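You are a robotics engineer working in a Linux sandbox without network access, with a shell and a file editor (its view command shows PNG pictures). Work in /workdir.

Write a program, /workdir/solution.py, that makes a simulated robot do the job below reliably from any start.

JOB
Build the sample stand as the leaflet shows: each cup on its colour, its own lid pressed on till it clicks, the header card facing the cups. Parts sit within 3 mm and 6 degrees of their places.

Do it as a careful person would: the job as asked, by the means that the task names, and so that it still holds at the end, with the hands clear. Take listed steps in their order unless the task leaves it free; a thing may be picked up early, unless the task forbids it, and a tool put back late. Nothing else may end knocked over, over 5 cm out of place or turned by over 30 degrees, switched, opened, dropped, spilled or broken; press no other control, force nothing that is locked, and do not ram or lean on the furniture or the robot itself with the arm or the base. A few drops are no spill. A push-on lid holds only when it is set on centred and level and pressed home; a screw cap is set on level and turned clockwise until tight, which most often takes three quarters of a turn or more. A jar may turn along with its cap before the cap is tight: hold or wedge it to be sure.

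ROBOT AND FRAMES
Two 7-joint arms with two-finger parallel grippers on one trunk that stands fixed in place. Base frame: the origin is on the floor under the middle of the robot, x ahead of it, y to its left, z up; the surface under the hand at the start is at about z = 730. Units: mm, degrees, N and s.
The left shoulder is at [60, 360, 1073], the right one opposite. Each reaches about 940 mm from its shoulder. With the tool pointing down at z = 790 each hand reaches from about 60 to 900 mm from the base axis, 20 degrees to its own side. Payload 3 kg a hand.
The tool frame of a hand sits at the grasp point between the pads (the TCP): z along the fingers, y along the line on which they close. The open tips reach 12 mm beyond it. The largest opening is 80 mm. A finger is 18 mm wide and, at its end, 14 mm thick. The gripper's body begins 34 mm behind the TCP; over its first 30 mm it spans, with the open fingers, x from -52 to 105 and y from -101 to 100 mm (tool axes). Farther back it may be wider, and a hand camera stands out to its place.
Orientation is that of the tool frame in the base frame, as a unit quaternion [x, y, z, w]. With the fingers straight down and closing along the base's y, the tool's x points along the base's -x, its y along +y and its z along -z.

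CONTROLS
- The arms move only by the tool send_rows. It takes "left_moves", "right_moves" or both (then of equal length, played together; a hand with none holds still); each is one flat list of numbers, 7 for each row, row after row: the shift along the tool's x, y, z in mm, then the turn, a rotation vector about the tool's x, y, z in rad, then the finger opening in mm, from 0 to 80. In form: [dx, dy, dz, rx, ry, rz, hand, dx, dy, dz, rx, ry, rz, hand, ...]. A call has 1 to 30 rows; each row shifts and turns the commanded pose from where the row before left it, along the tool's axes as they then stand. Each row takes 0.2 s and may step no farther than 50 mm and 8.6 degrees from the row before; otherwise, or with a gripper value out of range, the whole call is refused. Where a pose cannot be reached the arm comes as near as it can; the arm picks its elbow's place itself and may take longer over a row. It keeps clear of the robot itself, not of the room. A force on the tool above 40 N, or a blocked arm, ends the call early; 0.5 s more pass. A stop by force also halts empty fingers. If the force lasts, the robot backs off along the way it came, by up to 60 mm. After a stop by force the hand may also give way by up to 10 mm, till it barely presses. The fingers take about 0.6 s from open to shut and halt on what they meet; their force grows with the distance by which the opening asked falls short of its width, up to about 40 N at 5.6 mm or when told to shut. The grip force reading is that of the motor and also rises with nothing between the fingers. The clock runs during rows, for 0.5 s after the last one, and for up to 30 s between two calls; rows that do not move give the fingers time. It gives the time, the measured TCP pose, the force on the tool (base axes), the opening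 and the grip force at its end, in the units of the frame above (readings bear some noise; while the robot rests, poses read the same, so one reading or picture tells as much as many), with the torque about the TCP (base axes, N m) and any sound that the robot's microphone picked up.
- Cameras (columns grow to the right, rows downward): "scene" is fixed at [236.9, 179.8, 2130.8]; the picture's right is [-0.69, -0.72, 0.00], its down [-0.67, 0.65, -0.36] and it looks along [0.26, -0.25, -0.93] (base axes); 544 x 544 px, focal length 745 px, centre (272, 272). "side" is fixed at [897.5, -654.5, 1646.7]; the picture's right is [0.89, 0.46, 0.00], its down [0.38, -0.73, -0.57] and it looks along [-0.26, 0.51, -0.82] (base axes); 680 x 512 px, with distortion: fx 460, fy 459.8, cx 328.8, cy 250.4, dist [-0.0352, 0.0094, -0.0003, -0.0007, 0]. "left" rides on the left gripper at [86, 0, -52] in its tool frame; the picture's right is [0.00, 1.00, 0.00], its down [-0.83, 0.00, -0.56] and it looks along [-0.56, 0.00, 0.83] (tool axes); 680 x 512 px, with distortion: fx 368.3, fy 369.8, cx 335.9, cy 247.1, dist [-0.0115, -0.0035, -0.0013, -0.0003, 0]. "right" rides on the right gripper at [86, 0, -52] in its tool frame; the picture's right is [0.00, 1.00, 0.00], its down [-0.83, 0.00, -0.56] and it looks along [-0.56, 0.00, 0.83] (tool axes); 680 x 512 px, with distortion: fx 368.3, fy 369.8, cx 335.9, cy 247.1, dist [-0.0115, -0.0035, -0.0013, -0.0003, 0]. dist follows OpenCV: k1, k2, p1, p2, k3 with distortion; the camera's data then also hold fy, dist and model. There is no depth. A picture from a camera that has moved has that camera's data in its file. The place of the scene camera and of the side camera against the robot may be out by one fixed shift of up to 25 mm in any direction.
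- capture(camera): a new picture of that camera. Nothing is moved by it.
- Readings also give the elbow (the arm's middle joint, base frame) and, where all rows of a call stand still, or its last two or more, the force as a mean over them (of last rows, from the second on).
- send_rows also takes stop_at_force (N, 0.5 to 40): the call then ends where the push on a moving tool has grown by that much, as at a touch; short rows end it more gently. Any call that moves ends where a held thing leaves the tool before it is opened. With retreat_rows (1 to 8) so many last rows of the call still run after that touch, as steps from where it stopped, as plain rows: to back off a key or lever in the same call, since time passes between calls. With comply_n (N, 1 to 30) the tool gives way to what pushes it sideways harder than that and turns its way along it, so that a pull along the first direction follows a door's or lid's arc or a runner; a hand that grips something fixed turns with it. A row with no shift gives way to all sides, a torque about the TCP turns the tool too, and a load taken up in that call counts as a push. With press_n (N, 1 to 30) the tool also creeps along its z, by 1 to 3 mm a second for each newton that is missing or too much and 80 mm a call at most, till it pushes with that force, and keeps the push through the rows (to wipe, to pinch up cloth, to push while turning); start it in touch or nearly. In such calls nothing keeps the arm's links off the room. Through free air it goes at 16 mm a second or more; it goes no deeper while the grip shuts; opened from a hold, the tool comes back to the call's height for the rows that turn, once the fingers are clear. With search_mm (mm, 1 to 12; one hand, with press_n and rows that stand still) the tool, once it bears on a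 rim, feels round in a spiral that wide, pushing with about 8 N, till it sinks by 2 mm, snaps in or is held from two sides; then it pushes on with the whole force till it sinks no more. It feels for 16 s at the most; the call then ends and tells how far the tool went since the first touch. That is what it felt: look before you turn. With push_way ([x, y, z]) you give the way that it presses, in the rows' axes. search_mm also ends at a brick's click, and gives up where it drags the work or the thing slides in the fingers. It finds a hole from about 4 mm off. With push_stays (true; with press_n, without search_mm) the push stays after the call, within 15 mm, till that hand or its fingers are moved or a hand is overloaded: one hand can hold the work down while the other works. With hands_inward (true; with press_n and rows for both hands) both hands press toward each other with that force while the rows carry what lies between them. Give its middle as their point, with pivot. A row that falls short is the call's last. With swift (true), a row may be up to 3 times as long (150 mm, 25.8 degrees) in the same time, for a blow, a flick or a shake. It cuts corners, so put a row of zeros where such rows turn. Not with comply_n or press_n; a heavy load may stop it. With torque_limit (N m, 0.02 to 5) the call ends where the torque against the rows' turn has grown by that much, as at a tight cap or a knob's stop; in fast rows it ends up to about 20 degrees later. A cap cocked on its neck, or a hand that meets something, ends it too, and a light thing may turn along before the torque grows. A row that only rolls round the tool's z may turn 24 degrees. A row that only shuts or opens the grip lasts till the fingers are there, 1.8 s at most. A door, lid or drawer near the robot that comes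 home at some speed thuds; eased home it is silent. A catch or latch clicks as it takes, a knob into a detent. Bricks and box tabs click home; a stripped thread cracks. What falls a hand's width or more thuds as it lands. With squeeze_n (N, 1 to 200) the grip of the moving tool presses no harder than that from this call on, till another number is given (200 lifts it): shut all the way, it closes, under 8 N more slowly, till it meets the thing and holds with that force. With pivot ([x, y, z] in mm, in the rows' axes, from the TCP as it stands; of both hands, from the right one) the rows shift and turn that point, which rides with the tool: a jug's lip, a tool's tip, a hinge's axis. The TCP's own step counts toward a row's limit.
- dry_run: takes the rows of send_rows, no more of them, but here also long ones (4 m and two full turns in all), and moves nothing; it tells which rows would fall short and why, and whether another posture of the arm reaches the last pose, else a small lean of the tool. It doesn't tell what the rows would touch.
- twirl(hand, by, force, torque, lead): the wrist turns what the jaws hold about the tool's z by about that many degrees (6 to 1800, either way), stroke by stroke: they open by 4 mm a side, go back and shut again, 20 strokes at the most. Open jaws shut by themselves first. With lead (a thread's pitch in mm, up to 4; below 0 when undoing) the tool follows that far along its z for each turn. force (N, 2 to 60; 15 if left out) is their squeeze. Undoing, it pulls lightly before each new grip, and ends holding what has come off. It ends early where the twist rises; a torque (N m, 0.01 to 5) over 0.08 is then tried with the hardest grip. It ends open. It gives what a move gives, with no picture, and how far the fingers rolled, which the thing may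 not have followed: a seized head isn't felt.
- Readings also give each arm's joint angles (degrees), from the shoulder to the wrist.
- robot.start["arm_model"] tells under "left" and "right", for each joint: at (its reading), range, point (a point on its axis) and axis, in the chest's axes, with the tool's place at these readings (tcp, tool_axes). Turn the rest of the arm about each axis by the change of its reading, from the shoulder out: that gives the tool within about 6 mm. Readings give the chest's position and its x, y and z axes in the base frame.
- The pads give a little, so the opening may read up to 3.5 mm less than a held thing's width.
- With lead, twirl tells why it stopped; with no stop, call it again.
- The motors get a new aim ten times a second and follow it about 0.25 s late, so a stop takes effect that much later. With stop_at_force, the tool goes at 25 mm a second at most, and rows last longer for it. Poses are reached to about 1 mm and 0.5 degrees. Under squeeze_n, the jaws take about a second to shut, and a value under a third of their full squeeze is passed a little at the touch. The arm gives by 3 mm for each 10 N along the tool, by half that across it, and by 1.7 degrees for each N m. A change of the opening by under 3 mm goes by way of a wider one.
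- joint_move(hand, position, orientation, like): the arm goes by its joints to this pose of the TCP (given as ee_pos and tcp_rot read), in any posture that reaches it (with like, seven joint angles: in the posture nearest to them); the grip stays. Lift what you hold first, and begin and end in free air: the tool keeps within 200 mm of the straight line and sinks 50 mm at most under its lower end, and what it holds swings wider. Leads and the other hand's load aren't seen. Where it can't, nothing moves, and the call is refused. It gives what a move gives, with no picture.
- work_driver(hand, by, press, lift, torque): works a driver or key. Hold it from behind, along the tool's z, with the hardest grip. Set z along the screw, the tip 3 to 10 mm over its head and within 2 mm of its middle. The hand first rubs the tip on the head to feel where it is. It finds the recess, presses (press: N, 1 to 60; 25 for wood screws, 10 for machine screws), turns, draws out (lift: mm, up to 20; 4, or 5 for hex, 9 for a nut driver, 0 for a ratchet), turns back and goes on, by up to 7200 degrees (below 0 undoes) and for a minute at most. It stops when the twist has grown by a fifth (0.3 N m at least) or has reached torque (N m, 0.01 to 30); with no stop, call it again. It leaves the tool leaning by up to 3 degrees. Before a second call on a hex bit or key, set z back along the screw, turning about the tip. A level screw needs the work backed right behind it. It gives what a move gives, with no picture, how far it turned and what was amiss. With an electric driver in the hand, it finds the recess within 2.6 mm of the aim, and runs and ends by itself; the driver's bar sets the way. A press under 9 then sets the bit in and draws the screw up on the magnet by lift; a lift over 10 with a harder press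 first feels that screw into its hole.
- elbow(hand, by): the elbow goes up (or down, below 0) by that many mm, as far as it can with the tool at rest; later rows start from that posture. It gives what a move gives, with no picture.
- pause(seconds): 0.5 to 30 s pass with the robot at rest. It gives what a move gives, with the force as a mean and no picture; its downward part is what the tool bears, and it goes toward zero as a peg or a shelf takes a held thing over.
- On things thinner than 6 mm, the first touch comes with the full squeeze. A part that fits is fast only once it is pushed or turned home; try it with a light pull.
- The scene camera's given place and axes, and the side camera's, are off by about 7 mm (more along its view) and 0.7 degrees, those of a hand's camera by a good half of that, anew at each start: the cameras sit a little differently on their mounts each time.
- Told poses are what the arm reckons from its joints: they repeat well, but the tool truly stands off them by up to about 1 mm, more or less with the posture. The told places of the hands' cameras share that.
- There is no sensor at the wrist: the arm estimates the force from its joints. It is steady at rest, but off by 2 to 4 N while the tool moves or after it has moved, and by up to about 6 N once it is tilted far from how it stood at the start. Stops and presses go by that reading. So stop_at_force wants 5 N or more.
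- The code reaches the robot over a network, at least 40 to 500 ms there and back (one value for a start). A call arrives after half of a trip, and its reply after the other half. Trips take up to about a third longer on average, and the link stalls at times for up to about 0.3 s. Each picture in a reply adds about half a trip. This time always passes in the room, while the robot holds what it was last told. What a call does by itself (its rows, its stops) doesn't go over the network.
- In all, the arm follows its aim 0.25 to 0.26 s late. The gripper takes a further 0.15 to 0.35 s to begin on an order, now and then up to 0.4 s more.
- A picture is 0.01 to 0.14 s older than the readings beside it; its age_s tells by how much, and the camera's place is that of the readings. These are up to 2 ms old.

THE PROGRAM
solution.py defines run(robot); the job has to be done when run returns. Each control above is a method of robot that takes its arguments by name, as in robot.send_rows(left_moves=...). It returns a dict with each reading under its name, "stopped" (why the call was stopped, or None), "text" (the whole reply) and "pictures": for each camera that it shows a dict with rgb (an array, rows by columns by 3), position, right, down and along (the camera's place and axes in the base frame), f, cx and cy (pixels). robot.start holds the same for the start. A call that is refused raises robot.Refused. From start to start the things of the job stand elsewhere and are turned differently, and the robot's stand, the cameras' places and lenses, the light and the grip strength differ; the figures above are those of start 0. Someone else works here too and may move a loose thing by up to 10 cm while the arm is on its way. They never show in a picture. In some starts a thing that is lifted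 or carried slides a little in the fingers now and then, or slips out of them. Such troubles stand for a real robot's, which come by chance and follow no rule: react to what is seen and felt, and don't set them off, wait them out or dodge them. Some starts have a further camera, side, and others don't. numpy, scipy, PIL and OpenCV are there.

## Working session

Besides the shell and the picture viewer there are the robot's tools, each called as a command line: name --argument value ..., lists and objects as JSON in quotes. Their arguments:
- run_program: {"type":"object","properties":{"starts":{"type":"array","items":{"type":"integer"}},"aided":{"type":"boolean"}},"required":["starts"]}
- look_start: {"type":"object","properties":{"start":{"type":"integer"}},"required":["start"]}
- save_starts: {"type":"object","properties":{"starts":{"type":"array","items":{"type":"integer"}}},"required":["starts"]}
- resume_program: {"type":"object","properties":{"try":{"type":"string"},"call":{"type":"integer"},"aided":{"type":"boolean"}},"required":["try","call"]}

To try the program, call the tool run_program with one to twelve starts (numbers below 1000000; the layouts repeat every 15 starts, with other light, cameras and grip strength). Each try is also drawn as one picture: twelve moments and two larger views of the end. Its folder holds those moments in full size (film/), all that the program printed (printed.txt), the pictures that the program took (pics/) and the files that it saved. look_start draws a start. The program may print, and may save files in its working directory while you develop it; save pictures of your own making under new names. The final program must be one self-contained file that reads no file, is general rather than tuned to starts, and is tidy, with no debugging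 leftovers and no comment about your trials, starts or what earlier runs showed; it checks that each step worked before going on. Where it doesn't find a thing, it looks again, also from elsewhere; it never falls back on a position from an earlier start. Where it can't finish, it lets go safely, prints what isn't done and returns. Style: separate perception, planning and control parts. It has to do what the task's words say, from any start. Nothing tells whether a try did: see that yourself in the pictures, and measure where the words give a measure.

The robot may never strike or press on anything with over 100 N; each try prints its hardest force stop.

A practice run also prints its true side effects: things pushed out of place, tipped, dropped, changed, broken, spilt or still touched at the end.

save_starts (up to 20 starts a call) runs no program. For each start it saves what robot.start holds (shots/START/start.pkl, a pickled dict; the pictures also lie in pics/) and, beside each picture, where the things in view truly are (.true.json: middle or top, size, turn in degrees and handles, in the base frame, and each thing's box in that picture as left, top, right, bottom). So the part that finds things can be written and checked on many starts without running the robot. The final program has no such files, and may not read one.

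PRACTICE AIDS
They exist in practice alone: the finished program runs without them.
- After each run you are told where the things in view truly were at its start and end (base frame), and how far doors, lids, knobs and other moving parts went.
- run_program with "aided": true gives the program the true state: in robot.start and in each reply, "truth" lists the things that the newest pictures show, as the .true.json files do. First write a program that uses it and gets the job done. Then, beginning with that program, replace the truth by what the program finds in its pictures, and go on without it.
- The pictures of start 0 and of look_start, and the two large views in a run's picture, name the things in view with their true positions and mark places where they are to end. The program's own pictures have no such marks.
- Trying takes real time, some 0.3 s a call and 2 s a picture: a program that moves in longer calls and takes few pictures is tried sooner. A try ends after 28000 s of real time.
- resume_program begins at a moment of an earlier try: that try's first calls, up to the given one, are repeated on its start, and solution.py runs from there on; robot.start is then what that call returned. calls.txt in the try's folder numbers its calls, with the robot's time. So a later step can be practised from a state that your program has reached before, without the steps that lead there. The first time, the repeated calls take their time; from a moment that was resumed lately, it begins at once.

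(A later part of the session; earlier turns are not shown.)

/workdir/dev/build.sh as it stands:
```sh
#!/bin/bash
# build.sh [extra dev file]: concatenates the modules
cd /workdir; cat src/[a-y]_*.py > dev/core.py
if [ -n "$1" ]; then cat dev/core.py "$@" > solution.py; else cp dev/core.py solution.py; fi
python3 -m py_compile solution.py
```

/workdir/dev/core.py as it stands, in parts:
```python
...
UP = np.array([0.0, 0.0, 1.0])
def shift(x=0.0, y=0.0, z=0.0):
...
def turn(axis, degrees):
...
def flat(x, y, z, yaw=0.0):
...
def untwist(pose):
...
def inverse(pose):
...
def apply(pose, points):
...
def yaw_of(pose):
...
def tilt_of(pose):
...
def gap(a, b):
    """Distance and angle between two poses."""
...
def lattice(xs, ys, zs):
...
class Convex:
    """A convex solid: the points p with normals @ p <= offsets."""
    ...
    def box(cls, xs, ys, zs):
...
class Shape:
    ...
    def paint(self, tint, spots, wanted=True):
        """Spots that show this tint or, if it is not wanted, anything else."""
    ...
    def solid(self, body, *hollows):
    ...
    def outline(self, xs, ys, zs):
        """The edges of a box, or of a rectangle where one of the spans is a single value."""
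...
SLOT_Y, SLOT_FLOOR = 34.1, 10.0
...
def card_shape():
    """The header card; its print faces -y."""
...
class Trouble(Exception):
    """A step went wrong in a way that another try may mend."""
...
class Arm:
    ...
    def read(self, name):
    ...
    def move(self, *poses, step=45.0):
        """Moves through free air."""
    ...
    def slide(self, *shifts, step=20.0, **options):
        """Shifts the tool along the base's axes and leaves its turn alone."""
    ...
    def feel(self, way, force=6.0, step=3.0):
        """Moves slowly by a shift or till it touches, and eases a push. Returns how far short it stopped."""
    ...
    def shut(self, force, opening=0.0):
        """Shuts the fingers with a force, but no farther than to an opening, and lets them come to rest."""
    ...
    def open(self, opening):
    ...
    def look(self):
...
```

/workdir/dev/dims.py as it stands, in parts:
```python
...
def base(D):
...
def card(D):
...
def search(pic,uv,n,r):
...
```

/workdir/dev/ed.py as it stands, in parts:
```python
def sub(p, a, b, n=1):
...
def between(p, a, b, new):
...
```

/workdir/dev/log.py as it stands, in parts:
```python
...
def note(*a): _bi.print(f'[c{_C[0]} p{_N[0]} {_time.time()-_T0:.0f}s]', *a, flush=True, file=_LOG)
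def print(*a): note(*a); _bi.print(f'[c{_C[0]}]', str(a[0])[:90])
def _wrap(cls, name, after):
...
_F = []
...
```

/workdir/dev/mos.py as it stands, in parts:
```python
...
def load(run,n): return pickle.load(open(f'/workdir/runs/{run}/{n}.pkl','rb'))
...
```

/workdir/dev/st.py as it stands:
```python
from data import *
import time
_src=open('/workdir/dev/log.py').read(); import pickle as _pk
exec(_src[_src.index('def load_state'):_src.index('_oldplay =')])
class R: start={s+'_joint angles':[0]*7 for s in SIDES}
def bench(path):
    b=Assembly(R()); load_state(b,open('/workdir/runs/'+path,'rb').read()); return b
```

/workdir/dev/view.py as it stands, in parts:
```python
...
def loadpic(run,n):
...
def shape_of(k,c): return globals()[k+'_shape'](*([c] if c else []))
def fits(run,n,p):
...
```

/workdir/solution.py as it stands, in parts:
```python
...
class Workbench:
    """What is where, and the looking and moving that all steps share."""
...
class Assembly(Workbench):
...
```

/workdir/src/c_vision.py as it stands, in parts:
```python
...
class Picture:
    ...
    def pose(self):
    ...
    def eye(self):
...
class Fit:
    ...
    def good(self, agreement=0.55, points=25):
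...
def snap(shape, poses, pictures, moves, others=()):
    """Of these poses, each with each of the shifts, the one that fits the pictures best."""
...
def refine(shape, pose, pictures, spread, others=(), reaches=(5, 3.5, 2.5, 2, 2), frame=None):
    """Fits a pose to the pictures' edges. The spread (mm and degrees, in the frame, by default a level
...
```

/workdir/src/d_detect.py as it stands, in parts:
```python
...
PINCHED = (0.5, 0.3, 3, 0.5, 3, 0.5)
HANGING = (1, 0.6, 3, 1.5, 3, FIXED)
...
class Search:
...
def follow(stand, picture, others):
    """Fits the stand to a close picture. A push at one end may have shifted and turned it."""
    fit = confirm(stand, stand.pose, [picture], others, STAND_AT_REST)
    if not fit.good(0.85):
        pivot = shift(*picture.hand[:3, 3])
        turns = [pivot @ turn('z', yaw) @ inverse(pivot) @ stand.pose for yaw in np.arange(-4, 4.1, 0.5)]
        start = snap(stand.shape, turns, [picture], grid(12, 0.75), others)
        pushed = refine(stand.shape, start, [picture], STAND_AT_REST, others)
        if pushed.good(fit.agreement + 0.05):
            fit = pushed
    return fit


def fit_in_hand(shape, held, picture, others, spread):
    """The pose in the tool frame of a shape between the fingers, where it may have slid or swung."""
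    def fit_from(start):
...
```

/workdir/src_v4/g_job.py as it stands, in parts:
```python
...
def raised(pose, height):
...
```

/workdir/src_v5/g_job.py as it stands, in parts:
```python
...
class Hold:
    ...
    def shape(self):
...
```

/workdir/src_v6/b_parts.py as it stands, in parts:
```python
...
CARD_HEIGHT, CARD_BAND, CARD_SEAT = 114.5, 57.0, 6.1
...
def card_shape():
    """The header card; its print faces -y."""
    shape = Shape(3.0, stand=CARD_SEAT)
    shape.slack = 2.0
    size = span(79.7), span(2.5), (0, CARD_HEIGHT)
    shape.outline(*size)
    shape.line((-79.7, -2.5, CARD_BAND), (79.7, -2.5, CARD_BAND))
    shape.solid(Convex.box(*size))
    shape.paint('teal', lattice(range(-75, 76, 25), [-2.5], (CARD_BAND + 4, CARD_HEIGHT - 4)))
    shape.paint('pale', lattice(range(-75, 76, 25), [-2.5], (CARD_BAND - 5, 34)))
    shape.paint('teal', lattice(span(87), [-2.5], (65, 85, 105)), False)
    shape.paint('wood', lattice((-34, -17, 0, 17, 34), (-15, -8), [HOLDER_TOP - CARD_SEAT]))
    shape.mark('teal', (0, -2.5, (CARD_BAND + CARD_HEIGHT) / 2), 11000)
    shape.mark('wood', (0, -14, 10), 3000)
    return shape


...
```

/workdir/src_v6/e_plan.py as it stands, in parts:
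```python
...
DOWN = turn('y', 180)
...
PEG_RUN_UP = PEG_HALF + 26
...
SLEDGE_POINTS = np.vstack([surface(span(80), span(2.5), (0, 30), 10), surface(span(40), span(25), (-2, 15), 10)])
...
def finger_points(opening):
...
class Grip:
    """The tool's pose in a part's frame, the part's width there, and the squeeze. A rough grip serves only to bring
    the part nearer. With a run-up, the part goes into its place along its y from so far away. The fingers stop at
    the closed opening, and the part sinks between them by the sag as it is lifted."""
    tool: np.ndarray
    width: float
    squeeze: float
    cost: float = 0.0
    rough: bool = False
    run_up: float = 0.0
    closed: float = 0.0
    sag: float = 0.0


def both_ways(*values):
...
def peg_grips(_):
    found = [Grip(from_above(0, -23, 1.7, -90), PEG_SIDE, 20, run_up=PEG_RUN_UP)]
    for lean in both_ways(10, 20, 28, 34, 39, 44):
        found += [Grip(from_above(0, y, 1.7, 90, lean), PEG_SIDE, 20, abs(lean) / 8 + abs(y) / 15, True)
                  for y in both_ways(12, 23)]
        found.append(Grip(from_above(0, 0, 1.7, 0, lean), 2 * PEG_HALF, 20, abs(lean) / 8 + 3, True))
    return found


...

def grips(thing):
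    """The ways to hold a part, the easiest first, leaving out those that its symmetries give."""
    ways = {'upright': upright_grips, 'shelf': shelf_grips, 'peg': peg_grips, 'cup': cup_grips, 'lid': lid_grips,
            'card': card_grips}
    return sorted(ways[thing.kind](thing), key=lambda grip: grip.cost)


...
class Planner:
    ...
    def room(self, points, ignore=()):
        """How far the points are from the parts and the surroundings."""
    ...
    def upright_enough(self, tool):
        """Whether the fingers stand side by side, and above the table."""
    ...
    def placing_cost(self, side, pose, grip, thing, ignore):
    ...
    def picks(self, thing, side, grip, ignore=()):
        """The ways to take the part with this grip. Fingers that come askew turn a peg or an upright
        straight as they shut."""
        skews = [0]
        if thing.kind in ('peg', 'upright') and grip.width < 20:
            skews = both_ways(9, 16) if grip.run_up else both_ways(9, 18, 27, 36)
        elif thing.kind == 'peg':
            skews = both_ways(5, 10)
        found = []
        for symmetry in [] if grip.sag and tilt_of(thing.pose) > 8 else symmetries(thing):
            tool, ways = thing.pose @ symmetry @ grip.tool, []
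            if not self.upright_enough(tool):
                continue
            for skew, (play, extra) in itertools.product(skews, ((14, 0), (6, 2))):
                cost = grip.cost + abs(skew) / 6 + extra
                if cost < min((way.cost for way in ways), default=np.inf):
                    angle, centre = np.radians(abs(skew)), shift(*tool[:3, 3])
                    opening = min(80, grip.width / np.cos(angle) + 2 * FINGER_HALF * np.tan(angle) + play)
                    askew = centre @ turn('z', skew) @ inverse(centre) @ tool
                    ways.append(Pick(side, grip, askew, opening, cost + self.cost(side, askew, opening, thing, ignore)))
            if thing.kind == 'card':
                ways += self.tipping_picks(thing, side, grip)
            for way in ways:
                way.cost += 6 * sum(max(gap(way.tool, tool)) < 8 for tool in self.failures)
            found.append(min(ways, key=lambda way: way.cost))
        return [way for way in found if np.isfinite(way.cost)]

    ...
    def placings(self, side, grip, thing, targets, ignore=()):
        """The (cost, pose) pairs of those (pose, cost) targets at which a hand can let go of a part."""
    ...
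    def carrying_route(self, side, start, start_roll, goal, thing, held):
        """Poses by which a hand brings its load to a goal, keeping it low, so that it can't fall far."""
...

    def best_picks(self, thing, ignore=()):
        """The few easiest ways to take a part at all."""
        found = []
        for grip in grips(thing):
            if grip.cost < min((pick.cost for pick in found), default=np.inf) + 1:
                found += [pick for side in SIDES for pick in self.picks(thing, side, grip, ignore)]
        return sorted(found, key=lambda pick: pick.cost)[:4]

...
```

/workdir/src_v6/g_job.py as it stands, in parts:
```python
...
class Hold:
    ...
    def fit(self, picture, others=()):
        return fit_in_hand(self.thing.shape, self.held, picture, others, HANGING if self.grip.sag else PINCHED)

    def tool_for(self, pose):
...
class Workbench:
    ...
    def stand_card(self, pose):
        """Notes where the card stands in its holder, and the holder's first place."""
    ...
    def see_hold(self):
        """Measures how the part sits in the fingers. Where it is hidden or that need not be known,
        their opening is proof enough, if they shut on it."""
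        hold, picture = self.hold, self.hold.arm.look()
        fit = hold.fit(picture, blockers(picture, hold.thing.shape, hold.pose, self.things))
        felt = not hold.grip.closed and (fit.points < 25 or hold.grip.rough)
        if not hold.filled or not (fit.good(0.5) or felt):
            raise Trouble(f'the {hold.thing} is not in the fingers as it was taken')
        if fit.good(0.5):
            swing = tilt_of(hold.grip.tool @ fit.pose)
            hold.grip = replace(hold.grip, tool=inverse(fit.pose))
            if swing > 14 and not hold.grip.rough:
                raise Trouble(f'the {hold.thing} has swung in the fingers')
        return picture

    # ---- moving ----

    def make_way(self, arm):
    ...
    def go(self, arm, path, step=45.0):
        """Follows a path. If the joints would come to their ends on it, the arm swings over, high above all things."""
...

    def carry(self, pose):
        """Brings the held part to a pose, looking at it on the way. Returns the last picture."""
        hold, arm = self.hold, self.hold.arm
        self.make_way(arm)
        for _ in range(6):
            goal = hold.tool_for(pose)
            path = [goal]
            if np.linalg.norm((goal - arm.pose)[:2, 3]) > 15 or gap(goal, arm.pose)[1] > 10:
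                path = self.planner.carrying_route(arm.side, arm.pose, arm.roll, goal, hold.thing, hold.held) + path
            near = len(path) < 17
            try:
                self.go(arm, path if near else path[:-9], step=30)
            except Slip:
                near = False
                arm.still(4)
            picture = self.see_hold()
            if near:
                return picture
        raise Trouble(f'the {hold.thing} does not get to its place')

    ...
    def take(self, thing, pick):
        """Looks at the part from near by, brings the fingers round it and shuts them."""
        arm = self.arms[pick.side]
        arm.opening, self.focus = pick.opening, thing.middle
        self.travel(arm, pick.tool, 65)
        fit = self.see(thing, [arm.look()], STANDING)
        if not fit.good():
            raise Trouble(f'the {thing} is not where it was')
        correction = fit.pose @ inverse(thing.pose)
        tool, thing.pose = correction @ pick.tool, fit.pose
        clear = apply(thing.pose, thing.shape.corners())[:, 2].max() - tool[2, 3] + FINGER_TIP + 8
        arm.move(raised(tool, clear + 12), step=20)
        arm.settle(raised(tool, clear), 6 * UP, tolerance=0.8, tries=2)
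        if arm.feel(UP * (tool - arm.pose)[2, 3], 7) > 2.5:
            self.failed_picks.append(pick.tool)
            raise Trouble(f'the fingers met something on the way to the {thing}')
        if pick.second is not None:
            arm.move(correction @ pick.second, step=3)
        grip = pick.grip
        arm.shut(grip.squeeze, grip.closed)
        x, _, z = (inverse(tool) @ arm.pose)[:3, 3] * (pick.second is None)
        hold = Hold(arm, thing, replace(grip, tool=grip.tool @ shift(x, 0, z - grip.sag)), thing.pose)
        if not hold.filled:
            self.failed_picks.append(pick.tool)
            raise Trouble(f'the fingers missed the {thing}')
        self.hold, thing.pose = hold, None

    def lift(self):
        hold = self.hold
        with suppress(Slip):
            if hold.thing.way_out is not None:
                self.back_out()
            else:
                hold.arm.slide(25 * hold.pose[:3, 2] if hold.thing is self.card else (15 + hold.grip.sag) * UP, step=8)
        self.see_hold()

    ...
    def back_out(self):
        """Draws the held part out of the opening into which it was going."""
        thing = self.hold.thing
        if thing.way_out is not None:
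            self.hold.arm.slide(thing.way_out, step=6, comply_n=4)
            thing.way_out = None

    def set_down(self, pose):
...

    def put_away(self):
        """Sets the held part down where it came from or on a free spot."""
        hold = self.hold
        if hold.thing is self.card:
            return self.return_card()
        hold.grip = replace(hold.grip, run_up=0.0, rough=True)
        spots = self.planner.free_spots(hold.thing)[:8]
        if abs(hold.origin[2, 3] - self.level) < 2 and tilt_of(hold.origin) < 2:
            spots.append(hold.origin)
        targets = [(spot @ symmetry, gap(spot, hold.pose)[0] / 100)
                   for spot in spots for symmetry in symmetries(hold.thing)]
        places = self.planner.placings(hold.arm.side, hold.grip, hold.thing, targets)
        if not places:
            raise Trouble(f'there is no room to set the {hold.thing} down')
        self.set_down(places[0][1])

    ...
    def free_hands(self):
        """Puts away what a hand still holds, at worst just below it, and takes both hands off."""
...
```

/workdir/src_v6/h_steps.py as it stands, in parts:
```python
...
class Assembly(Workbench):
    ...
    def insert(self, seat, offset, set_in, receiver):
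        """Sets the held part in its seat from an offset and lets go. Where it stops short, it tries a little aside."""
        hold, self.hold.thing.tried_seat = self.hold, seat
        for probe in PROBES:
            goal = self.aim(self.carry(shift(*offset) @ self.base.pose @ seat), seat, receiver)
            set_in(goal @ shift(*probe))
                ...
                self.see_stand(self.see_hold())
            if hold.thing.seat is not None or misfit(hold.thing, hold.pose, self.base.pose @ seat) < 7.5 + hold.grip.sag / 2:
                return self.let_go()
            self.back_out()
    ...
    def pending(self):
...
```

```bash
cd /workdir/dev; python3 - <<'EOF'
from ed import *
sub('src/d_detect.py','''    if not fit.good(0.85):
        slid = max((fit_from(hand @ shift(x) @ held) for x in (-4, -2, 2, 4)), key=lambda fit: fit.agreement)
        if slid.good(fit.agreement + 0.02 + 6 / (slid.points + 1)):
            fit = slid
''','''    if not fit.good(0.95):
        slid = max((fit_from(hand @ shift(x) @ held) for x in range(-14, 15, 2) if x), key=lambda fit: fit.agreement)
        if slid.good(fit.agreement + 0.02 + 6 / (slid.points + 1)):
            fit = slid
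''')
sub('src/b_parts.py','''    shape.solid(Convex.box(*size))
    shape.paint('teal', lattice(range(-75''','''    shape.solid(Convex.box(*size))
    shape.spacing = 1.0
    shape.outline(*size[:2], (CARD_HEIGHT,))
    shape.paint('teal', lattice(range(-75''')
EOF
./build.sh; cat > t62.py <<'EOF'
from view import *
import time,re,sys
kinds=sys.argv[2].split(',')
for kind in kinds:
  A=[]
  for f in sorted(glob.glob(f'/workdir/runs/{sys.argv[1]}/f*_hand_{kind}.pkl')):
    run=f.split('/')[3]; n=int(re.search(r'/f(\d+)_',f).group(1)); d=pickle.load(open(f,'rb'))
    p=loadpic(run,n); shape=shape_of(d['kind'],d['colour'])
    others=[(s,q) for s,q in fits(run,n,p) if isinstance(s,Group)]
    g=fit_in_hand(shape,d['start'],p,others,HANGING if kind=='cup' else PINCHED); A.append(g.agreement)
    dv=untwist(g.pose@inverse(d['pose']))
    if np.abs(dv[:3]).max()>0.9 or np.abs(dv[3:]).max()>1.5 or (kind=='card' and g.agreement<0.8): print(run,n,kind,round(g.agreement,2),g.points,untwist(g.pose@inverse(d['start'])).round(1),'was',untwist(d['pose']@inverse(d['start'])).round(1))
  print(kind,len(A),np.percentile(A,[0,5,25,50,75]).round(2))
EOF
(python3 t62.py '0[34]*' card > /tmp/a.txt &  python3 t62.py '04[03]*' peg,upright,shelf,lid > /tmp/b.txt; wait); cat /tmp/a.txt /tmp/b.txt | sed 's/  */ /g'
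```

```text
030_start15 140 card 0.93 344 [ 8. -0. 3.5 0.5 -1.2 -0.1] was [ 0.3 0.1 4.2 0. 0.3 -0.1]
030_start15 141 card 0.98 362 [ 4. -0.2 -0.2 0.5 -1.2 -0. ] was [ 0.3 -0.1 0.4 0. -0.3 0. ]
030_start15 142 card 0.93 355 [ 4. -0.1 -0.9 0.5 -1.4 -0.1] was [ 0. 0. 0.1 -0. -0. -0. ]
032_start22 139 card 0.94 431 [-1.1 -0.1 14.4 0.3 -0.1 0.1] was [-1.1 -0.1 11.7 0.3 -0.2 0.1]
032_start26 222 card 0.97 319 [ 8. -0.2 -1.1 -0.2 1.6 -0.2] was [ 0.7 -0.2 -2. -0.2 -0.2 -0.2]
032_start26 80 card 0.96 316 [10. -0.2 -0.9 -0.2 1.4 -0.2] was [ 1. -0.2 -1.6 -0.1 -0.2 -0.1]
032_start29 122 card 0.86 475 [3.8 0.2 1.5 0.1 1.5 0.3] was [-0.1 0.2 2.8 0.1 1.1 0.3]
032_start38 157 card 0.94 127 [14. 0. -0.1 -0.3 -0.3 0.1] was [-0. -0. 0.1 -0. -0. -0. ]
040_start25 141 card 0.97 241 [ 4. -0. -0.3 -0. -0.7 -0.1] was [-0. -0. -0.2 -0.1 -0.2 -0. ]
040_start26 188 card 0.87 382 [-1.5 -0.2 -0.4 -0.2 1.2 -0.2] was [ 0.4 -0.2 -1.2 -0.2 -0.3 -0.1]
040_start26 190 card 0.89 386 [-1.7 -0.2 -0.5 -0.1 1.2 -0.2] was [ 0.2 -0.3 -1.3 -0.1 -0.2 -0.1]
040_start26 61 card 0.96 315 [ 8. -0.3 -1.4 -0. 1.3 -0.2] was [ 0.6 -0.3 -1.9 -0. -0.3 -0.1]
043_start17 205 card 0.91 279 [12. 0.1 -0.4 -0.3 -0.7 -0.1] was [ 0.1 0. -0.1 -0.2 0.2 0.1]
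043_start8 182 card 0.81 268 [-14.4 0. 10.5 -0.3 27.9 0.1] was [-4.5 0.1 3.4 -0.4 29.9 0.1]
card 159 [0.81 0.84 0.9 0.94 0.97]
040_start24 102 peg 0.31 89 [-14.8 -0. 11.4 -0.1 39.3 -0.1] was [-6. -0.1 3. -0. 36.6 -0.2]
040_start24 97 peg 0.87 99 [ 2.1 0. -0.5 0. 1.5 0.4] was [0.2 0.1 0.5 0. 2.2 0.4]
040_start24 98 peg 0.87 99 [ 2.1 -0.1 -1.2 0.1 -0.6 0.1] was [ 0.2 -0.1 -0.3 0.1 1. 0.1]
040_start24 99 peg 0.94 99 [ 1.9 0. -0.9 -0. -1.6 -0.1] was [ 0.1 -0. 0. 0. -0.3 -0. ]
040_start25 52 peg 0.92 101 [ 4. 0. -0. -0.1 1.3 0.2] was [-0. -0. -0.7 -0. -0. 0.2]
040_start25 53 peg 0.97 101 [ 4.1 0. 0.5 -0. 1.2 0.1] was [-0.1 0. -0.6 0. -0.9 -0. ]
043_start17 33 peg 0.92 131 [ 2.1 0.1 -0.8 -0.4 1.8 0.7] was [-0.7 0.2 -0.8 0.6 37.4 -0.2]
043_start21 85 peg 0.87 102 [12. -0.1 1.9 0. -0.2 0.1] was [-0. -0. 2.6 -0.1 -0.4 0.3]
043_start21 86 peg 0.9 102 [12. -0.1 -0.7 0.1 -0.1 -0. ] was [ 4.9 -0.1 2.4 0.1 17.8 0.1]
043_start24 70 peg 0.75 135 [ 4.2 0.3 -0.4 -0.3 0.8 0.9] was [ 0.3 0.4 -0.5 -0.1 -0.2 0.3]
043_start24 71 peg 0.83 135 [ 4.1 -0.2 0.3 -0.3 1.6 0.7] was [ 0.2 -0.1 -0.5 -0.1 -0.2 0.4]
043_start24 72 peg 0.9 135 [ 4.4 -0.1 0.7 0.1 -0.2 -0.2] was [ 0.1 -0.2 1. 0.2 1. -0. ]
043_start24 74 peg 0.69 72 [ 3.8 0. -1.3 -0.1 -1.4 -0.1] was [ 4.2 0.1 -2.3 0.1 -1.9 -0.1]
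peg 133 [0.31 0.75 0.85 0.9 0.93]
040_start26 17 upright 0.95 128 [ 1.3 -0.1 -0.5 -0.2 -1.3 -0.2] was [-0.1 -0. -0.1 -0.1 0.4 -0.2]
040_start26 18 upright 0.87 90 [ 1.8 -0. -0.5 -0. -1.1 -0. ] was [ 0. 0. 0.2 0.1 0.6 -0. ]
043_start21 22 upright 0.92 120 [-1.5 0. 0.5 0.2 2. 0. ] was [-0.1 0.1 -0.1 0.1 0.4 0.1]
043_start24 16 upright 0.85 124 [-1.6 0.2 -0.7 -0. 1.2 0.1] was [ 0.1 0.1 -1.2 -0. -0.8 0.1]
upright 85 [0.73 0.75 0.81 0.85 0.89]
043_start21 49 shelf 0.35 185 [ 9.9 -0. 4.9 0. -0.2 -0.1] was [-6. -0.1 4.5 0.1 -0.2 -0.1]
shelf 39 [0.35 0.81 0.9 0.95 0.97]
040_start26 145 lid 0.2 123 [ 4. -0. -0.3 0. -2.2 -0. ] was [-0. -0. 0.2 -0. -0. -0. ]
lid 136 [0.2 0.71 0.76 0.83 0.87]
```

```bash
cd /workdir/dev; python3 - <<'EOF'
from ed import *
between('src/d_detect.py','def fit_in_hand','class Surroundings','''def fit_in_hand(shape, held, picture, others, spread, drift):
    """The pose in the tool frame of a shape between the fingers, where it may have slid or swung.
    From the first, it may sit off by the drift along the tool's x."""
    def fit_from(start):
        return refine(shape, start, [picture], spread, others, (8, 6, 4, 3, 2, 2), hand)

    hand = picture.hand
    fit = fit_from(hand @ held)
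    if drift:
        slid = max((fit_from(hand @ shift(x) @ held) for x in range(-drift, drift + 1, 2)), key=lambda fit: fit.agreement)
        if slid.good(fit.agreement + 0.02 + 6 / (slid.points + 1)):
            fit = slid
    if not fit.good(0.7, 0):
        down = hand[2, 1] * hand[:3, 1] - UP
        swings = [hand @ turn('y', angle) @ held for angle in sorted(range(-48, 49, 3), key=abs)]
        slides = lattice(np.arange(-6, 6.1, 0.75), np.arange(-4, 30, 0.6), [0]) @ [np.cross(hand[:3, 1], down), down, UP]
        slid = fit_from(snap(shape, swings, [picture], slides, others))
        if slid.good(fit.agreement + 0.1):
            fit = slid
    return Fit(inverse(hand) @ fit.pose, fit.agreement, fit.points)


''')
EOF
./build.sh; cat > t63.py <<'EOF'
from view import *
import time,re,sys
D=[]
for f in sorted(glob.glob(f'/workdir/runs/0[34]*/f*_hand_card.pkl')):
    run=f.split('/')[3]; n=int(re.search(r'/f(\d+)_',f).group(1)); d=pickle.load(open(f,'rb'))
    p=loadpic(run,n); shape=card_shape()
    g=fit_in_hand(shape,d['start'],p,[],PINCHED,0)
    dv=untwist(inverse(d['pose'])@g.pose); ch=untwist(g.pose@inverse(d['start']))
    D.append([*dv,g.agreement,np.linalg.norm(ch[:3])])
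    if g.agreement<0.8 or D[-1][-1]>3: print(run,n,round(g.agreement,2),g.points,ch.round(1),'was',untwist(d['pose']@inverse(d['start'])).round(1))
np.set_printoptions(suppress=True)
print(np.percentile(D,[1,5,25,50,75,95,99],axis=0).round(2))
EOF
python3 t63.py
```

```text
030_start15 140 0.76 432 [ 0.3  0.1  4.   0.   0.3 -0.1] was [ 0.3  0.1  4.2  0.   0.3 -0.1]
032_start12 147 0.87 403 [-0.3  0.1  3.4 -0.1  0.  -0. ] was [-0.2  0.1  3.2 -0.2 -0.  -0. ]
032_start12 150 0.79 406 [ 0.1 -0.   0.2  0.1  0.2 -0. ] was [-0.   0.   0.1 -0.1  0.  -0. ]
032_start22 139 0.94 431 [-1.1 -0.1 14.4  0.3 -0.1  0.1] was [-1.1 -0.1 11.7  0.3 -0.2  0.1]
032_start29 122 0.77 481 [-0.1  0.2  1.4  0.1  2.4  0.3] was [-0.1  0.2  2.8  0.1  1.1  0.3]
043_start8 182 0.83 235 [-6.1  0.   5.6 -0.3 28.2  0.1] was [-4.5  0.1  3.4 -0.4 29.9  0.1]
[[-0.79 -0.31 -1.66 -0.15 -1.08 -0.09  0.78  0.04]
 [-0.4  -0.14 -0.54 -0.07 -0.31 -0.05  0.83  0.07]
 [-0.09 -0.05 -0.16 -0.03 -0.05 -0.02  0.89  0.18]
 [-0.01 -0.01 -0.02 -0.    0.   -0.    0.93  0.39]
 [ 0.08  0.02  0.06  0.01  0.06  0.01  0.97  0.81]
 [ 0.43  0.09  0.2   0.05  0.27  0.06  1.    2.5 ]
 [ 1.92  0.11  0.27  0.07  0.51  0.08  1.    5.78]]
```

```bash
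cd /workdir/dev; python3 - <<'EOF'
from ed import *
sub('src/e_plan.py','''    the closed opening, and the part sinks between them by the sag as it is lifted."""''','''    the closed opening, and the part sinks between them by the sag as it is lifted. It may come to sit off by the
    drift along the tool's x."""''')
sub('src/e_plan.py','''    sag: float = 0.0
''','''    sag: float = 0.0
    drift: int = 0
''')
sub('src/e_plan.py','''PEG_SIDE, 20, run_up=PEG_RUN_UP)]''','''PEG_SIDE, 20, run_up=PEG_RUN_UP, drift=8)]''')
sub('src/e_plan.py','''PEG_SIDE, 20, abs(lean) / 8 + abs(y) / 15, True)''','''PEG_SIDE, 20, abs(lean) / 8 + abs(y) / 15, True, drift=14)''')
sub('src/e_plan.py','''def grips(thing):''','''def second_card_grip(first):
    """A grip with the hand the same way round as in the first, and the card's end well in view of its camera."""
    yaw = 0 if first.tool[0, 0] < 0 else 180
    return Grip(turn('z', yaw) @ shift(-30, 0, CARD_HEIGHT - 21) @ DOWN, first.width, first.squeeze, drift=16)


def grips(thing):''')
sub('src/e_plan.py','''            if not self.upright_enough(tool):
                continue
            for skew''','''            if not self.upright_enough(tool) or self.room(apply(tool, finger_points(grip.width)), [thing, *ignore]) < 0:
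                continue
            for skew''')
sub('src/g_job.py','''        return fit_in_hand(self.thing.shape, self.held, picture, others, HANGING if self.grip.sag else PINCHED)''','''        spread = HANGING if self.grip.sag else PINCHED
        return fit_in_hand(self.thing.shape, self.held, picture, others, spread, self.grip.drift)''')
sub('src/g_job.py','''        if fit.good(0.5):
            swing = tilt_of(hold.grip.tool @ fit.pose)
            hold.grip = replace(hold.grip, tool=inverse(fit.pose))
            if swing > 14 and not hold.grip.rough:
                raise Trouble(f'the {hold.thing} has swung in the fingers')
        return picture
''','''        if fit.good(0.5):
            change = fit.pose @ hold.grip.tool
            if hold.thing is self.card and max(gap(change, np.eye(4))) > 5:
                raise Trouble('the card has slid in the fingers')
            hold.grip = replace(hold.grip, tool=inverse(fit.pose))
            if tilt_of(change) > 14 and not hold.grip.rough:
                raise Trouble(f'the {hold.thing} has swung in the fingers')
        return picture
''')
sub('src/g_job.py','''    def carry(self, pose):
        """Brings the held part to a pose, looking at it on the way. Returns the last picture."""
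        hold, arm = self.hold, self.hold.arm
        self.make_way(arm)
        for _ in range(6):
            goal = hold.tool_for(pose)
            path = [goal]
            if np.linalg.norm((goal - arm.pose)[:2, 3]) > 15 or gap(goal, arm.pose)[1] > 10:
                path = self.planner.carrying_route(arm.side, arm.pose, arm.roll, goal, hold.thing, hold.held) + path
            near = len(path) < 17
''','''    def way_to(self, pose):
        """The tool's poses by which the held part comes to a pose."""
        hold, arm = self.hold, self.hold.arm
        goal = hold.tool_for(pose)
        if np.linalg.norm((goal - arm.pose)[:2, 3]) < 15 and gap(goal, arm.pose)[1] < 10:
            return [goal]
        return [*self.planner.carrying_route(arm.side, arm.pose, arm.roll, goal, hold.thing, hold.held), goal]

    def carry(self, pose):
        """Brings the held part to a pose, looking at it on the way. Returns the last picture."""
        hold, arm = self.hold, self.hold.arm
        self.make_way(arm)
        for _ in range(6):
            path = self.way_to(pose)
            near = len(path) < 17
''')
sub('src/g_job.py','''        self.hold, thing.pose = hold, None
''','''        if thing.way_out is not None:
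            thing.way_out *= np.sign((tool[:3, 3] - thing.middle) @ thing.way_out)
        self.hold, thing.pose = hold, None
''')
sub('src/g_job.py','''    def put_away(self):''','''    def regrip_card(self):
        """Stands the card on the table between the loosened fingers and takes it anew.
        Till then it counts as hanging as low as it can."""
        hold, arm, grip = self.hold, self.hold.arm, second_card_grip(self.hold.grip)
        spot = self.planner.standing_spot(arm.side, grip, self.card, hold.pose)
        if spot is None:
            raise Trouble('there is no room to stand the card on the table')
        hold.grip = replace(hold.grip, tool=raised(hold.grip.tool, 30))
        self.make_way(arm)
        self.go(arm, self.way_to(raised(spot, 10)), step=30)
        arm.feel(-45 * UP, 5)
        arm.open(grip.width + 5)
        hold.grip = grip
        arm.move(hold.tool_for(spot), step=5)
        arm.shut(grip.squeeze)
        arm.slide(15 * UP, step=8)
        hold.grip = replace(grip, tool=inverse(hold.fit(arm.look()).pose), drift=0)

    def put_away(self):''')
sub('src/g_job.py','''            self.back_out()
        else:
            self.free_hands()''','''            self.back_out()
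            self.regrip_card()
        else:
            self.free_hands()''')
sub('src/e_plan.py','''    def best_picks(self''','''    def standing_spot(self, side, grip, card, near):
        """A pose near another at which a hand can stand the card on the bare table, if there is any."""
        spots = [flat(*near[:2, 3] + step[:2], self.level, yaw_of(near) + step[2])
                 for step in lattice(*[range(-240, 241, 40)] * 2, (0, 45, -45, 90, -90))]
        for spot in sorted(spots, key=lambda spot: sum(gap(spot, near))):
            if self.room(apply(spot, SLEDGE_POINTS + 8 * UP)) > 20 and self.placing_cost(side, spot, grip, card, ()) < 3:
                return spot
        return None

    def best_picks(self''')
sub('src/h_steps.py','''        hold, self.hold.thing.tried_seat = self.hold, seat
''','''        hold, self.hold.thing.tried_seat = self.hold, seat
        tolerance = 2.2 if hold.grip.run_up else 7.5 + hold.grip.sag / 2
''')
sub('src/h_steps.py','''self.base.pose @ seat) < 7.5 + hold.grip.sag / 2:''','''self.base.pose @ seat) < tolerance:''')
EOF
./build.sh; cat > t64.py <<'EOF'
from st import *
import re
seen={}
for d in sorted(glob.glob('/workdir/runs/0[34]*_start*')):
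    lay=int(d.split('start')[1])%15
    fs=sorted(glob.glob(d+'/state_*.pkl'),key=lambda f:int(re.search(r'state_(\d+)',f).group(1)))
    for f in fs[::-1][:3]:
        b=bench(f.split('runs/')[1])
        if len(b.pending())==1 and b.card.pose is not None: seen[lay]=f; break
for lay,f in sorted(seen.items()):
    b=bench(f.split('runs/')[1])
    if b.dragged: b.stand_card(b.card_home)
    seat=b.base.pose@shift(0,SLOT_Y,SLOT_FLOOR)
    plans=b.planner.plans(b.card,[(seat,0)],[b.holder]); pk=plans[0].pick; home=b.card.pose; b.card.pose=None
    g=second_card_grip(pk.grip); t=time.time()
    out=[b.planner.standing_spot(pk.side,g,b.card,raised(n,30)) for n in (home,seat)]
    print(lay,pk.side,pk.grip.tool[:3,3].round(),round(180-tilt_of(pk.grip.tool)),'TIP' if pk.second is not None else '',apply(inverse(g.tool),[[79.7,0,114.5],[-79.7,0,114.5]])[:,0].round(),[None if o is None else np.round(gap(o,n)) for o,n in zip(out,(home,seat))],[round(c,1) for c,_ in b.planner.placings(pk.side,g,b.card,[(seat,0)],[b.holder])],round(time.time()-t,1))
EOF
python3 t64.py
```

```text
0 right [ 0.  0. 94.] 0 TIP [  50. -110.] [array([80.,  0.]), array([81.,  0.])] [np.float64(4.7)] 0.2
1 right [ 0.  0. 94.] 0  [  50. -110.] [array([90.,  0.]), array([81.,  0.])] [np.float64(4.9)] 0.1
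2 right [ 0.  0. 94.] 0  [  50. -110.] [array([80.,  0.]), array([81.,  0.])] [np.float64(5.2)] 0.1
3 right [ 0.  0. 94.] 0 TIP [  50. -110.] [array([120.,   0.]), array([81.,  0.])] [np.float64(5.2)] 0.2
4 right [ 0.  0. 94.] 0  [  50. -110.] [array([80.,  0.]), array([81.,  0.])] [np.float64(5.0)] 0.2
5 right [ 0.  0. 94.] 0 TIP [  50. -110.] [array([80.,  0.]), array([81.,  0.])] [np.float64(4.1)] 0.2
6 right [ 0.  0. 94.] 0  [  50. -110.] [array([80.,  0.]), array([81.,  0.])] [np.float64(5.0)] 0.3
7 right [ 0.  0. 94.] 0  [-110.   50.] [array([80.,  0.]), array([81.,  0.])] [np.float64(1.3)] 0.3
8 left [ 0.  0. 94.] 0  [-110.   50.] [array([81.,  3.]), array([81.,  0.])] [np.float64(1.3)] 0.2
10 right [ 0.  0. 94.] 0 TIP [-110.   50.] [array([80.,  0.]), array([81.,  0.])] [np.float64(1.3)] 0.2
11 right [ 0.  0. 94.] 0  [  50. -110.] [array([80.,  0.]), array([81.,  0.])] [np.float64(5.9)] 0.2
12 right [ 0.  0. 94.] 0 TIP [-110.   50.] [array([80.,  1.]), array([81.,  0.])] [np.float64(1.3)] 0.2
13 right [ 0.  0. 94.] 0 TIP [  50. -110.] [array([80.,  0.]), array([80.,  0.])] [np.float64(5.0)] 0.2
14 right [ 65.   0. 104.] 15 TIP [  50. -110.] [array([90.,  0.]), array([81.,  0.])] [np.float64(5.0)] 0.2
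```

```bash
cd /workdir/dev; ls; cat skip.py; cat mk*.sh res*.{sh,py} 2>/dev/null | cut -c1-220 | head -40
```

```text
S0.pkl
S1.pkl
S10.pkl
S11.pkl
S14.pkl
S2.pkl
S3.pkl
S4.pkl
S6.pkl
S7.pkl
U11.pkl
U4.pkl
U6.pkl
U7.pkl
X8.pkl
a.png
b.png
b.py
blob.py
build.sh
c.png
colstat.py
core.py
crops.py
ctx.sh
d.png
data.py
dimfit.py
dims.py
drop.py
e1.py
e2.py
ed.py
ik.py
lib0.py
log.py
m0.png
m1.png
mos.py
o1.txt
o2.txt
ov
rect.py
skip.py
st.py
t1.py
t10.py
t11.py
t12.py
t13.py
t14.py
t15.py
t16.py
t17.py
t2.py
t20.py
t21.py
t22.py
t23.py
t24.py
t25.py
t26.py
t27.py
t28.py
t29.py
t3.py
t30.py
t31.py
t4.py
t40.py
t41.py
t5.py
t50.py
t51.py
t52.py
t53.py
t6.py
t60.py
t61.py
t62.py
t63.py
t64.py
t6s.py
t7.py
t8.py
t9.py
tr.py
view.py
x1.py
x2.py
x2b.py
x3.py
x4.py
x5.py
x6.py
x7.py
x8.py
_SKIP = []
_oldsteps = Assembly.steps
Assembly.steps = lambda self: [(s, t) for s, t in _oldsteps(self) if t not in _SKIP]
_oldloose = Workbench.loose
Workbench.loose = lambda self: [t for t in _oldloose(self) if t not in _SKIP]
_oldsurvey = Workbench.survey
def _survey(self):
    _oldsurvey(self)
    for t in self.loose():
        if t.pose is None:
            print(f'LOST {t} (pictures up to {_N[0]})')
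            if t.kind in ('upright', 'shelf'): raise SystemExit
            _SKIP.append(t)
            if t.kind == 'cup': _SKIP.append(self.lids[COLOURS.index(t.colour)])
Workbench.survey = _survey
_oldrun = run
def run(robot):
    try: _oldrun(robot)
    except SystemExit: pass
import traceback as _tb
_oldbuild = Assembly.build
def _build(self):
    try: _oldbuild(self)
    except Exception: note(_tb.format_exc()); raise
Assembly.build = _build
```

```bash
cd /workdir; grep -n "blue lid\|Trouble\|SEARCH" runs/043_start18/log.txt | sed 's/  */ /g' | cut -c1-170 | tail -32
```

```text
467:[c662 p154 1289s] hand blue lid agree 0.81/140 moved [ 0.03 -0.06 -0.07 -0.06 -0.25 -0. ]
469:[c665 p155 1293s] hand blue lid agree 0.78/140 moved [-0.02 -0.02 0.04 -0.01 0.04 -0. ]
471:[c666 p155 1294s] DROP blue lid [-18. 10. 0.]
472:[c670 p155 1299s] Trouble: dropped for practice.
481:[c742 p173 1406s] find blue lid 0.36 (array([406.8, 127.3, 729.6]), np.float64(-0.0))
482:[c742 p173 1416s] SEARCH blue lid 0.42 (array([402.5, 126.8, 736.6]), np.float64(179.9))
483:[c742 p173 1416s] misfit blue lid 161.88 [ 42.01 -137.77 -73.9 -0. -0. 156.66]
499:[c745 p173 1441s] TAKE blue lid left cost 0.0 at [407. 127. 743.] lean 0 roll -26 w 55.8 70 [-21.9, -26.7, -3.2, 153.3, -2.1, 53.8, -23.6]
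500:[c748 p174 1445s] see blue lid agree 0.35/154 moved [-2.54 2.38 0.02 0. 0. 0. ]
501:[c748 p174 1445s] Trouble: the blue lid is not where it was.
508:[c813 p192 1553s] find blue lid 0.57 (array([406.7, 127.5, 729.6]), np.float64(0.0))
509:[c813 p192 1568s] SEARCH blue lid 0.25 (array([402.7, 126.8, 736. ]), np.float64(179.9))
525:[c816 p192 1605s] TAKE blue lid left cost 0.0 at [407. 127. 743.] lean 0 roll -26 w 55.8 70 [-36.2, -27.6, 11.1, 153.8, 6.2, 53.7, -29.7]
526:[c819 p193 1610s] see blue lid agree 0.40/154 moved [-2.34 0.14 -0.05 0. 0. -0. ]
527:[c819 p193 1610s] Trouble: the blue lid is not where it was.
535:[c885 p211 1739s] find blue lid 0.49 (array([403.8, 130.5, 729.6]), np.float64(0.0))
536:[c885 p211 1756s] SEARCH blue lid 0.22 (array([402.6, 127.2, 743.6]), np.float64(2.6))
552:[c888 p211 1785s] TAKE blue lid left cost 0.0 at [404. 131. 743.] lean 0 roll -26 w 55.8 70 [-68.1, -35.5, 42.1, 152.4, 27.2, 58.7, -46.9]
553:[c891 p212 1791s] see blue lid agree 0.42/154 moved [-2.42 -1.43 0.01 0. 0. -0. ]
554:[c891 p212 1791s] Trouble: the blue lid is not where it was.
562:[c957 p230 1902s] find blue lid 0.55 (array([404.6, 130.7, 729.6]), np.float64(0.2))
563:[c957 p230 1923s] SEARCH blue lid 0.21 (array([402.7, 126.8, 744.2]), np.float64(0.9))
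568:[c957 p230 1954s] SEARCH yellow cup 0.23 (array([ 893.6, -133. , 791.3]), np.float64(59.6))
581:[c960 p230 1985s] TAKE blue lid left cost 0.0 at [405. 131. 743.] lean 0 roll -26 w 55.8 70 [-6.5, -28.2, -18.7, 153.4, -10.6, 54.2, -16.8]
582:[c963 p231 1990s] see blue lid agree 0.43/156 moved [-0.41 -0.37 -0.01 -0. 0. -0. ]
583:[c963 p231 1990s] Trouble: the blue lid is not where it was.
591:[c1029 p249 2095s] find blue lid 0.47 (array([403.1, 129.8, 729.6]), np.float64(0.5))
592:[c1029 p249 2105s] SEARCH blue lid 0.22 (array([402.8, 126.9, 743.7]), np.float64(1.8))
608:[c1032 p249 2133s] TAKE blue lid left cost 0.0 at [403. 130. 743.] lean 0 roll -26 w 55.8 70 [-18.7, -27.1, -6.6, 153.9, -3.5, 53.2, -22.3]
609:[c1035 p250 2139s] see blue lid agree 0.51/156 moved [ 0.28 0.09 -0.06 0. 0. 0. ]
610:[c1035 p250 2139s] Trouble: the blue lid is not where it was.
614:[c1039 p250 2146s] Not in place: blue lid, black lid, card.
```

```bash
cd /workdir/dev; cat blob.py; python3 t23.py 043_start18 156 174 402 127 737 2>&1 | tail -2
```

```text
import sys,base64,zlib
print('import base64 as _b64, zlib as _zl')
print('BLOB = _zl.decompress(_b64.b64decode(%r))' % base64.b64encode(zlib.compress(open(sys.argv[1],'rb').read())).decode())
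```

View /tmp/v.png

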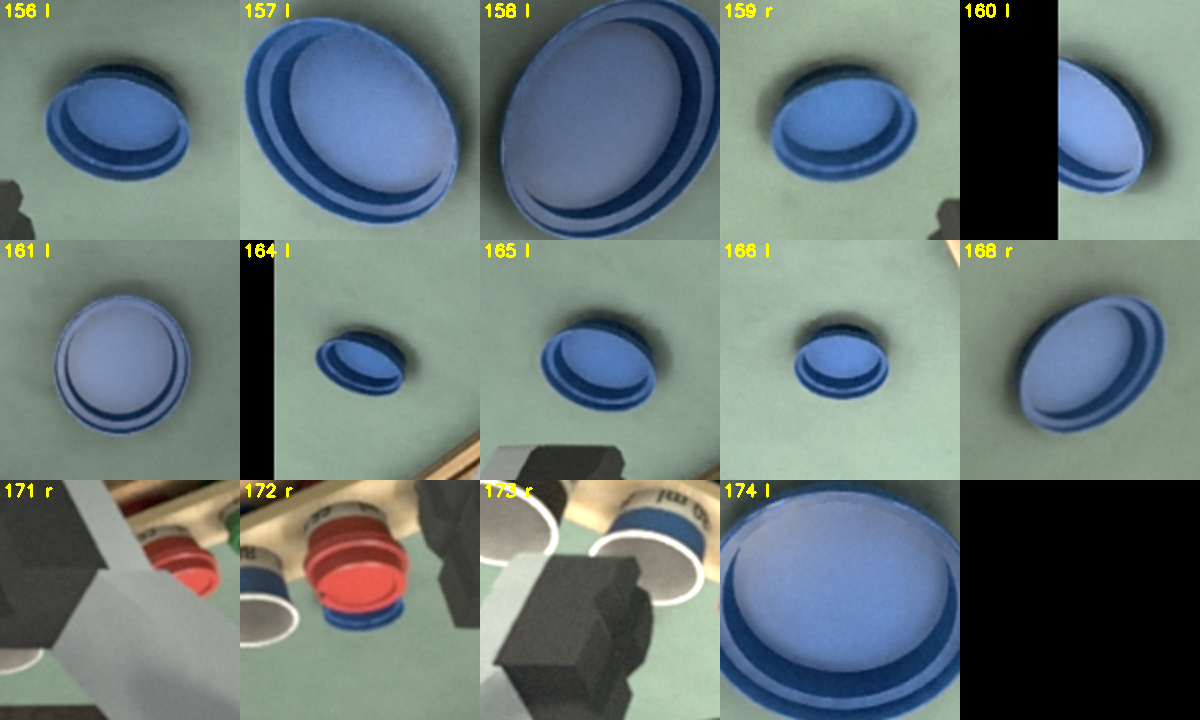

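```bash
cd /workdir/dev; cat > cardonly.py <<'EOF'
Assembly.steps = lambda self: [(self.fit_card, self.card)]
_take2 = Workbench.take
_ONCE = [1]
def _t(self, thing, pick):
    if thing is self.card and _ONCE:
        _ONCE.pop()
        rng = np.random.default_rng(int(abs(pick.tool[0, 3] * 1000)))
        off = shift(rng.uniform(-13, 13), 0, -rng.uniform(6, 18) * (21 > CARD_HEIGHT - pick.grip.tool[2, 3] + 5 and .4 or 1))
        print('OFF', off[:3, 3]); note('OFF', off[:3, 3])
        pick = replace(pick, tool=pick.tool @ off, second=None if pick.second is None else pick.second @ off)
    return _take2(self, thing, pick)
Workbench.take = _t
_wrap(Workbench, 'regrip_card', lambda r, self: note('  REGRIP', self.hold.grip.tool[:3, 3], untwist(inverse(second_card_grip(self.hold.grip).tool) @ self.hold.grip.tool), _F[-1][1].agreement))
EOF
./build.sh dev/log.py dev/cardonly.py 2>&1 || (cd ..; dev/build.sh dev/log.py dev/cardonly.py); tail -5 ../solution.py | cut -c1-100; python3 t26.py 2>&1 | tail -16 | cut -c1-200
```

```text
        print('OFF', off[:3, 3]); note('OFF', off[:3, 3])
        pick = replace(pick, tool=pick.tool @ off, second=None if pick.second is None else pick.seco
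    return _take2(self, thing, pick)
Workbench.take = _t
_wrap(Workbench, 'regrip_card', lambda r, self: note('  REGRIP', self.hold.grip.tool[:3, 3], untwist
030_start12 ['r7.3', 'r6.5', 'l6.3', 'l7.0']
030_start13 ['r5.4', 'r4.9', 'relay5.0', 'relay6.0']
030_start15 ['r0.2', 'r0.1', 'r2.7', 'r2.5']
030_start16 ['relay9.1', 'relay7.6', 'relay11.0', 'relay9.6']
030_start17 ['l1.3', 'r0.1', 'l2.8', 'r3.2']
030_start18 ['r0.8', 'r0.0', 'r0.8', 'r0.0']
030_start19 ['nopick', 'nopick', '-']
030_start21 ['r1.0', 'r0.2', 'nopick', 'nopick']
030_start22 ['l0.9', 'r0.3', 'nopick', 'nopick']
030_start24 ['l8.4', 'r8.1', 'r11.0', 'r6.2']
030_start25 ['r4.7', 'r5.7', 'l0.8', 'l0.0']
030_start5 ['relay5.7', 'relay4.7', 'relay8.0', 'relay6.8']
027_start12 ['r7.3', 'r6.5', 'l6.3', 'l7.0']
027_start13 ['r5.4', 'r4.9', 'relay2.9', 'relay3.2']
027_start19 ['nopick', 'nopick', 'nopick', 'nopick']
027_start22 ['l0.9', 'r0.3', 'nopick', 'nopick']
```

```bash
cd /workdir; grep -c "regrip_card" solution.py; python3 -c "import ast;ast.parse(open('solution.py').read());print('ok')"; cd dev; python3 t26.py > /tmp/new26.txt 2>&1; cp core.py /tmp/core_new.py; cat ../src_v6/[a-y]_*.py > core.py; python3 t26.py > /tmp/old26.txt 2>&1; cp /tmp/core_new.py core.py; diff /tmp/old26.txt /tmp/new26.txt && echo same plans
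```

```text
3
ok
Still running in the background as job /tmp/bash_jobs.1000/f154a5808524 (pid 20164).
```

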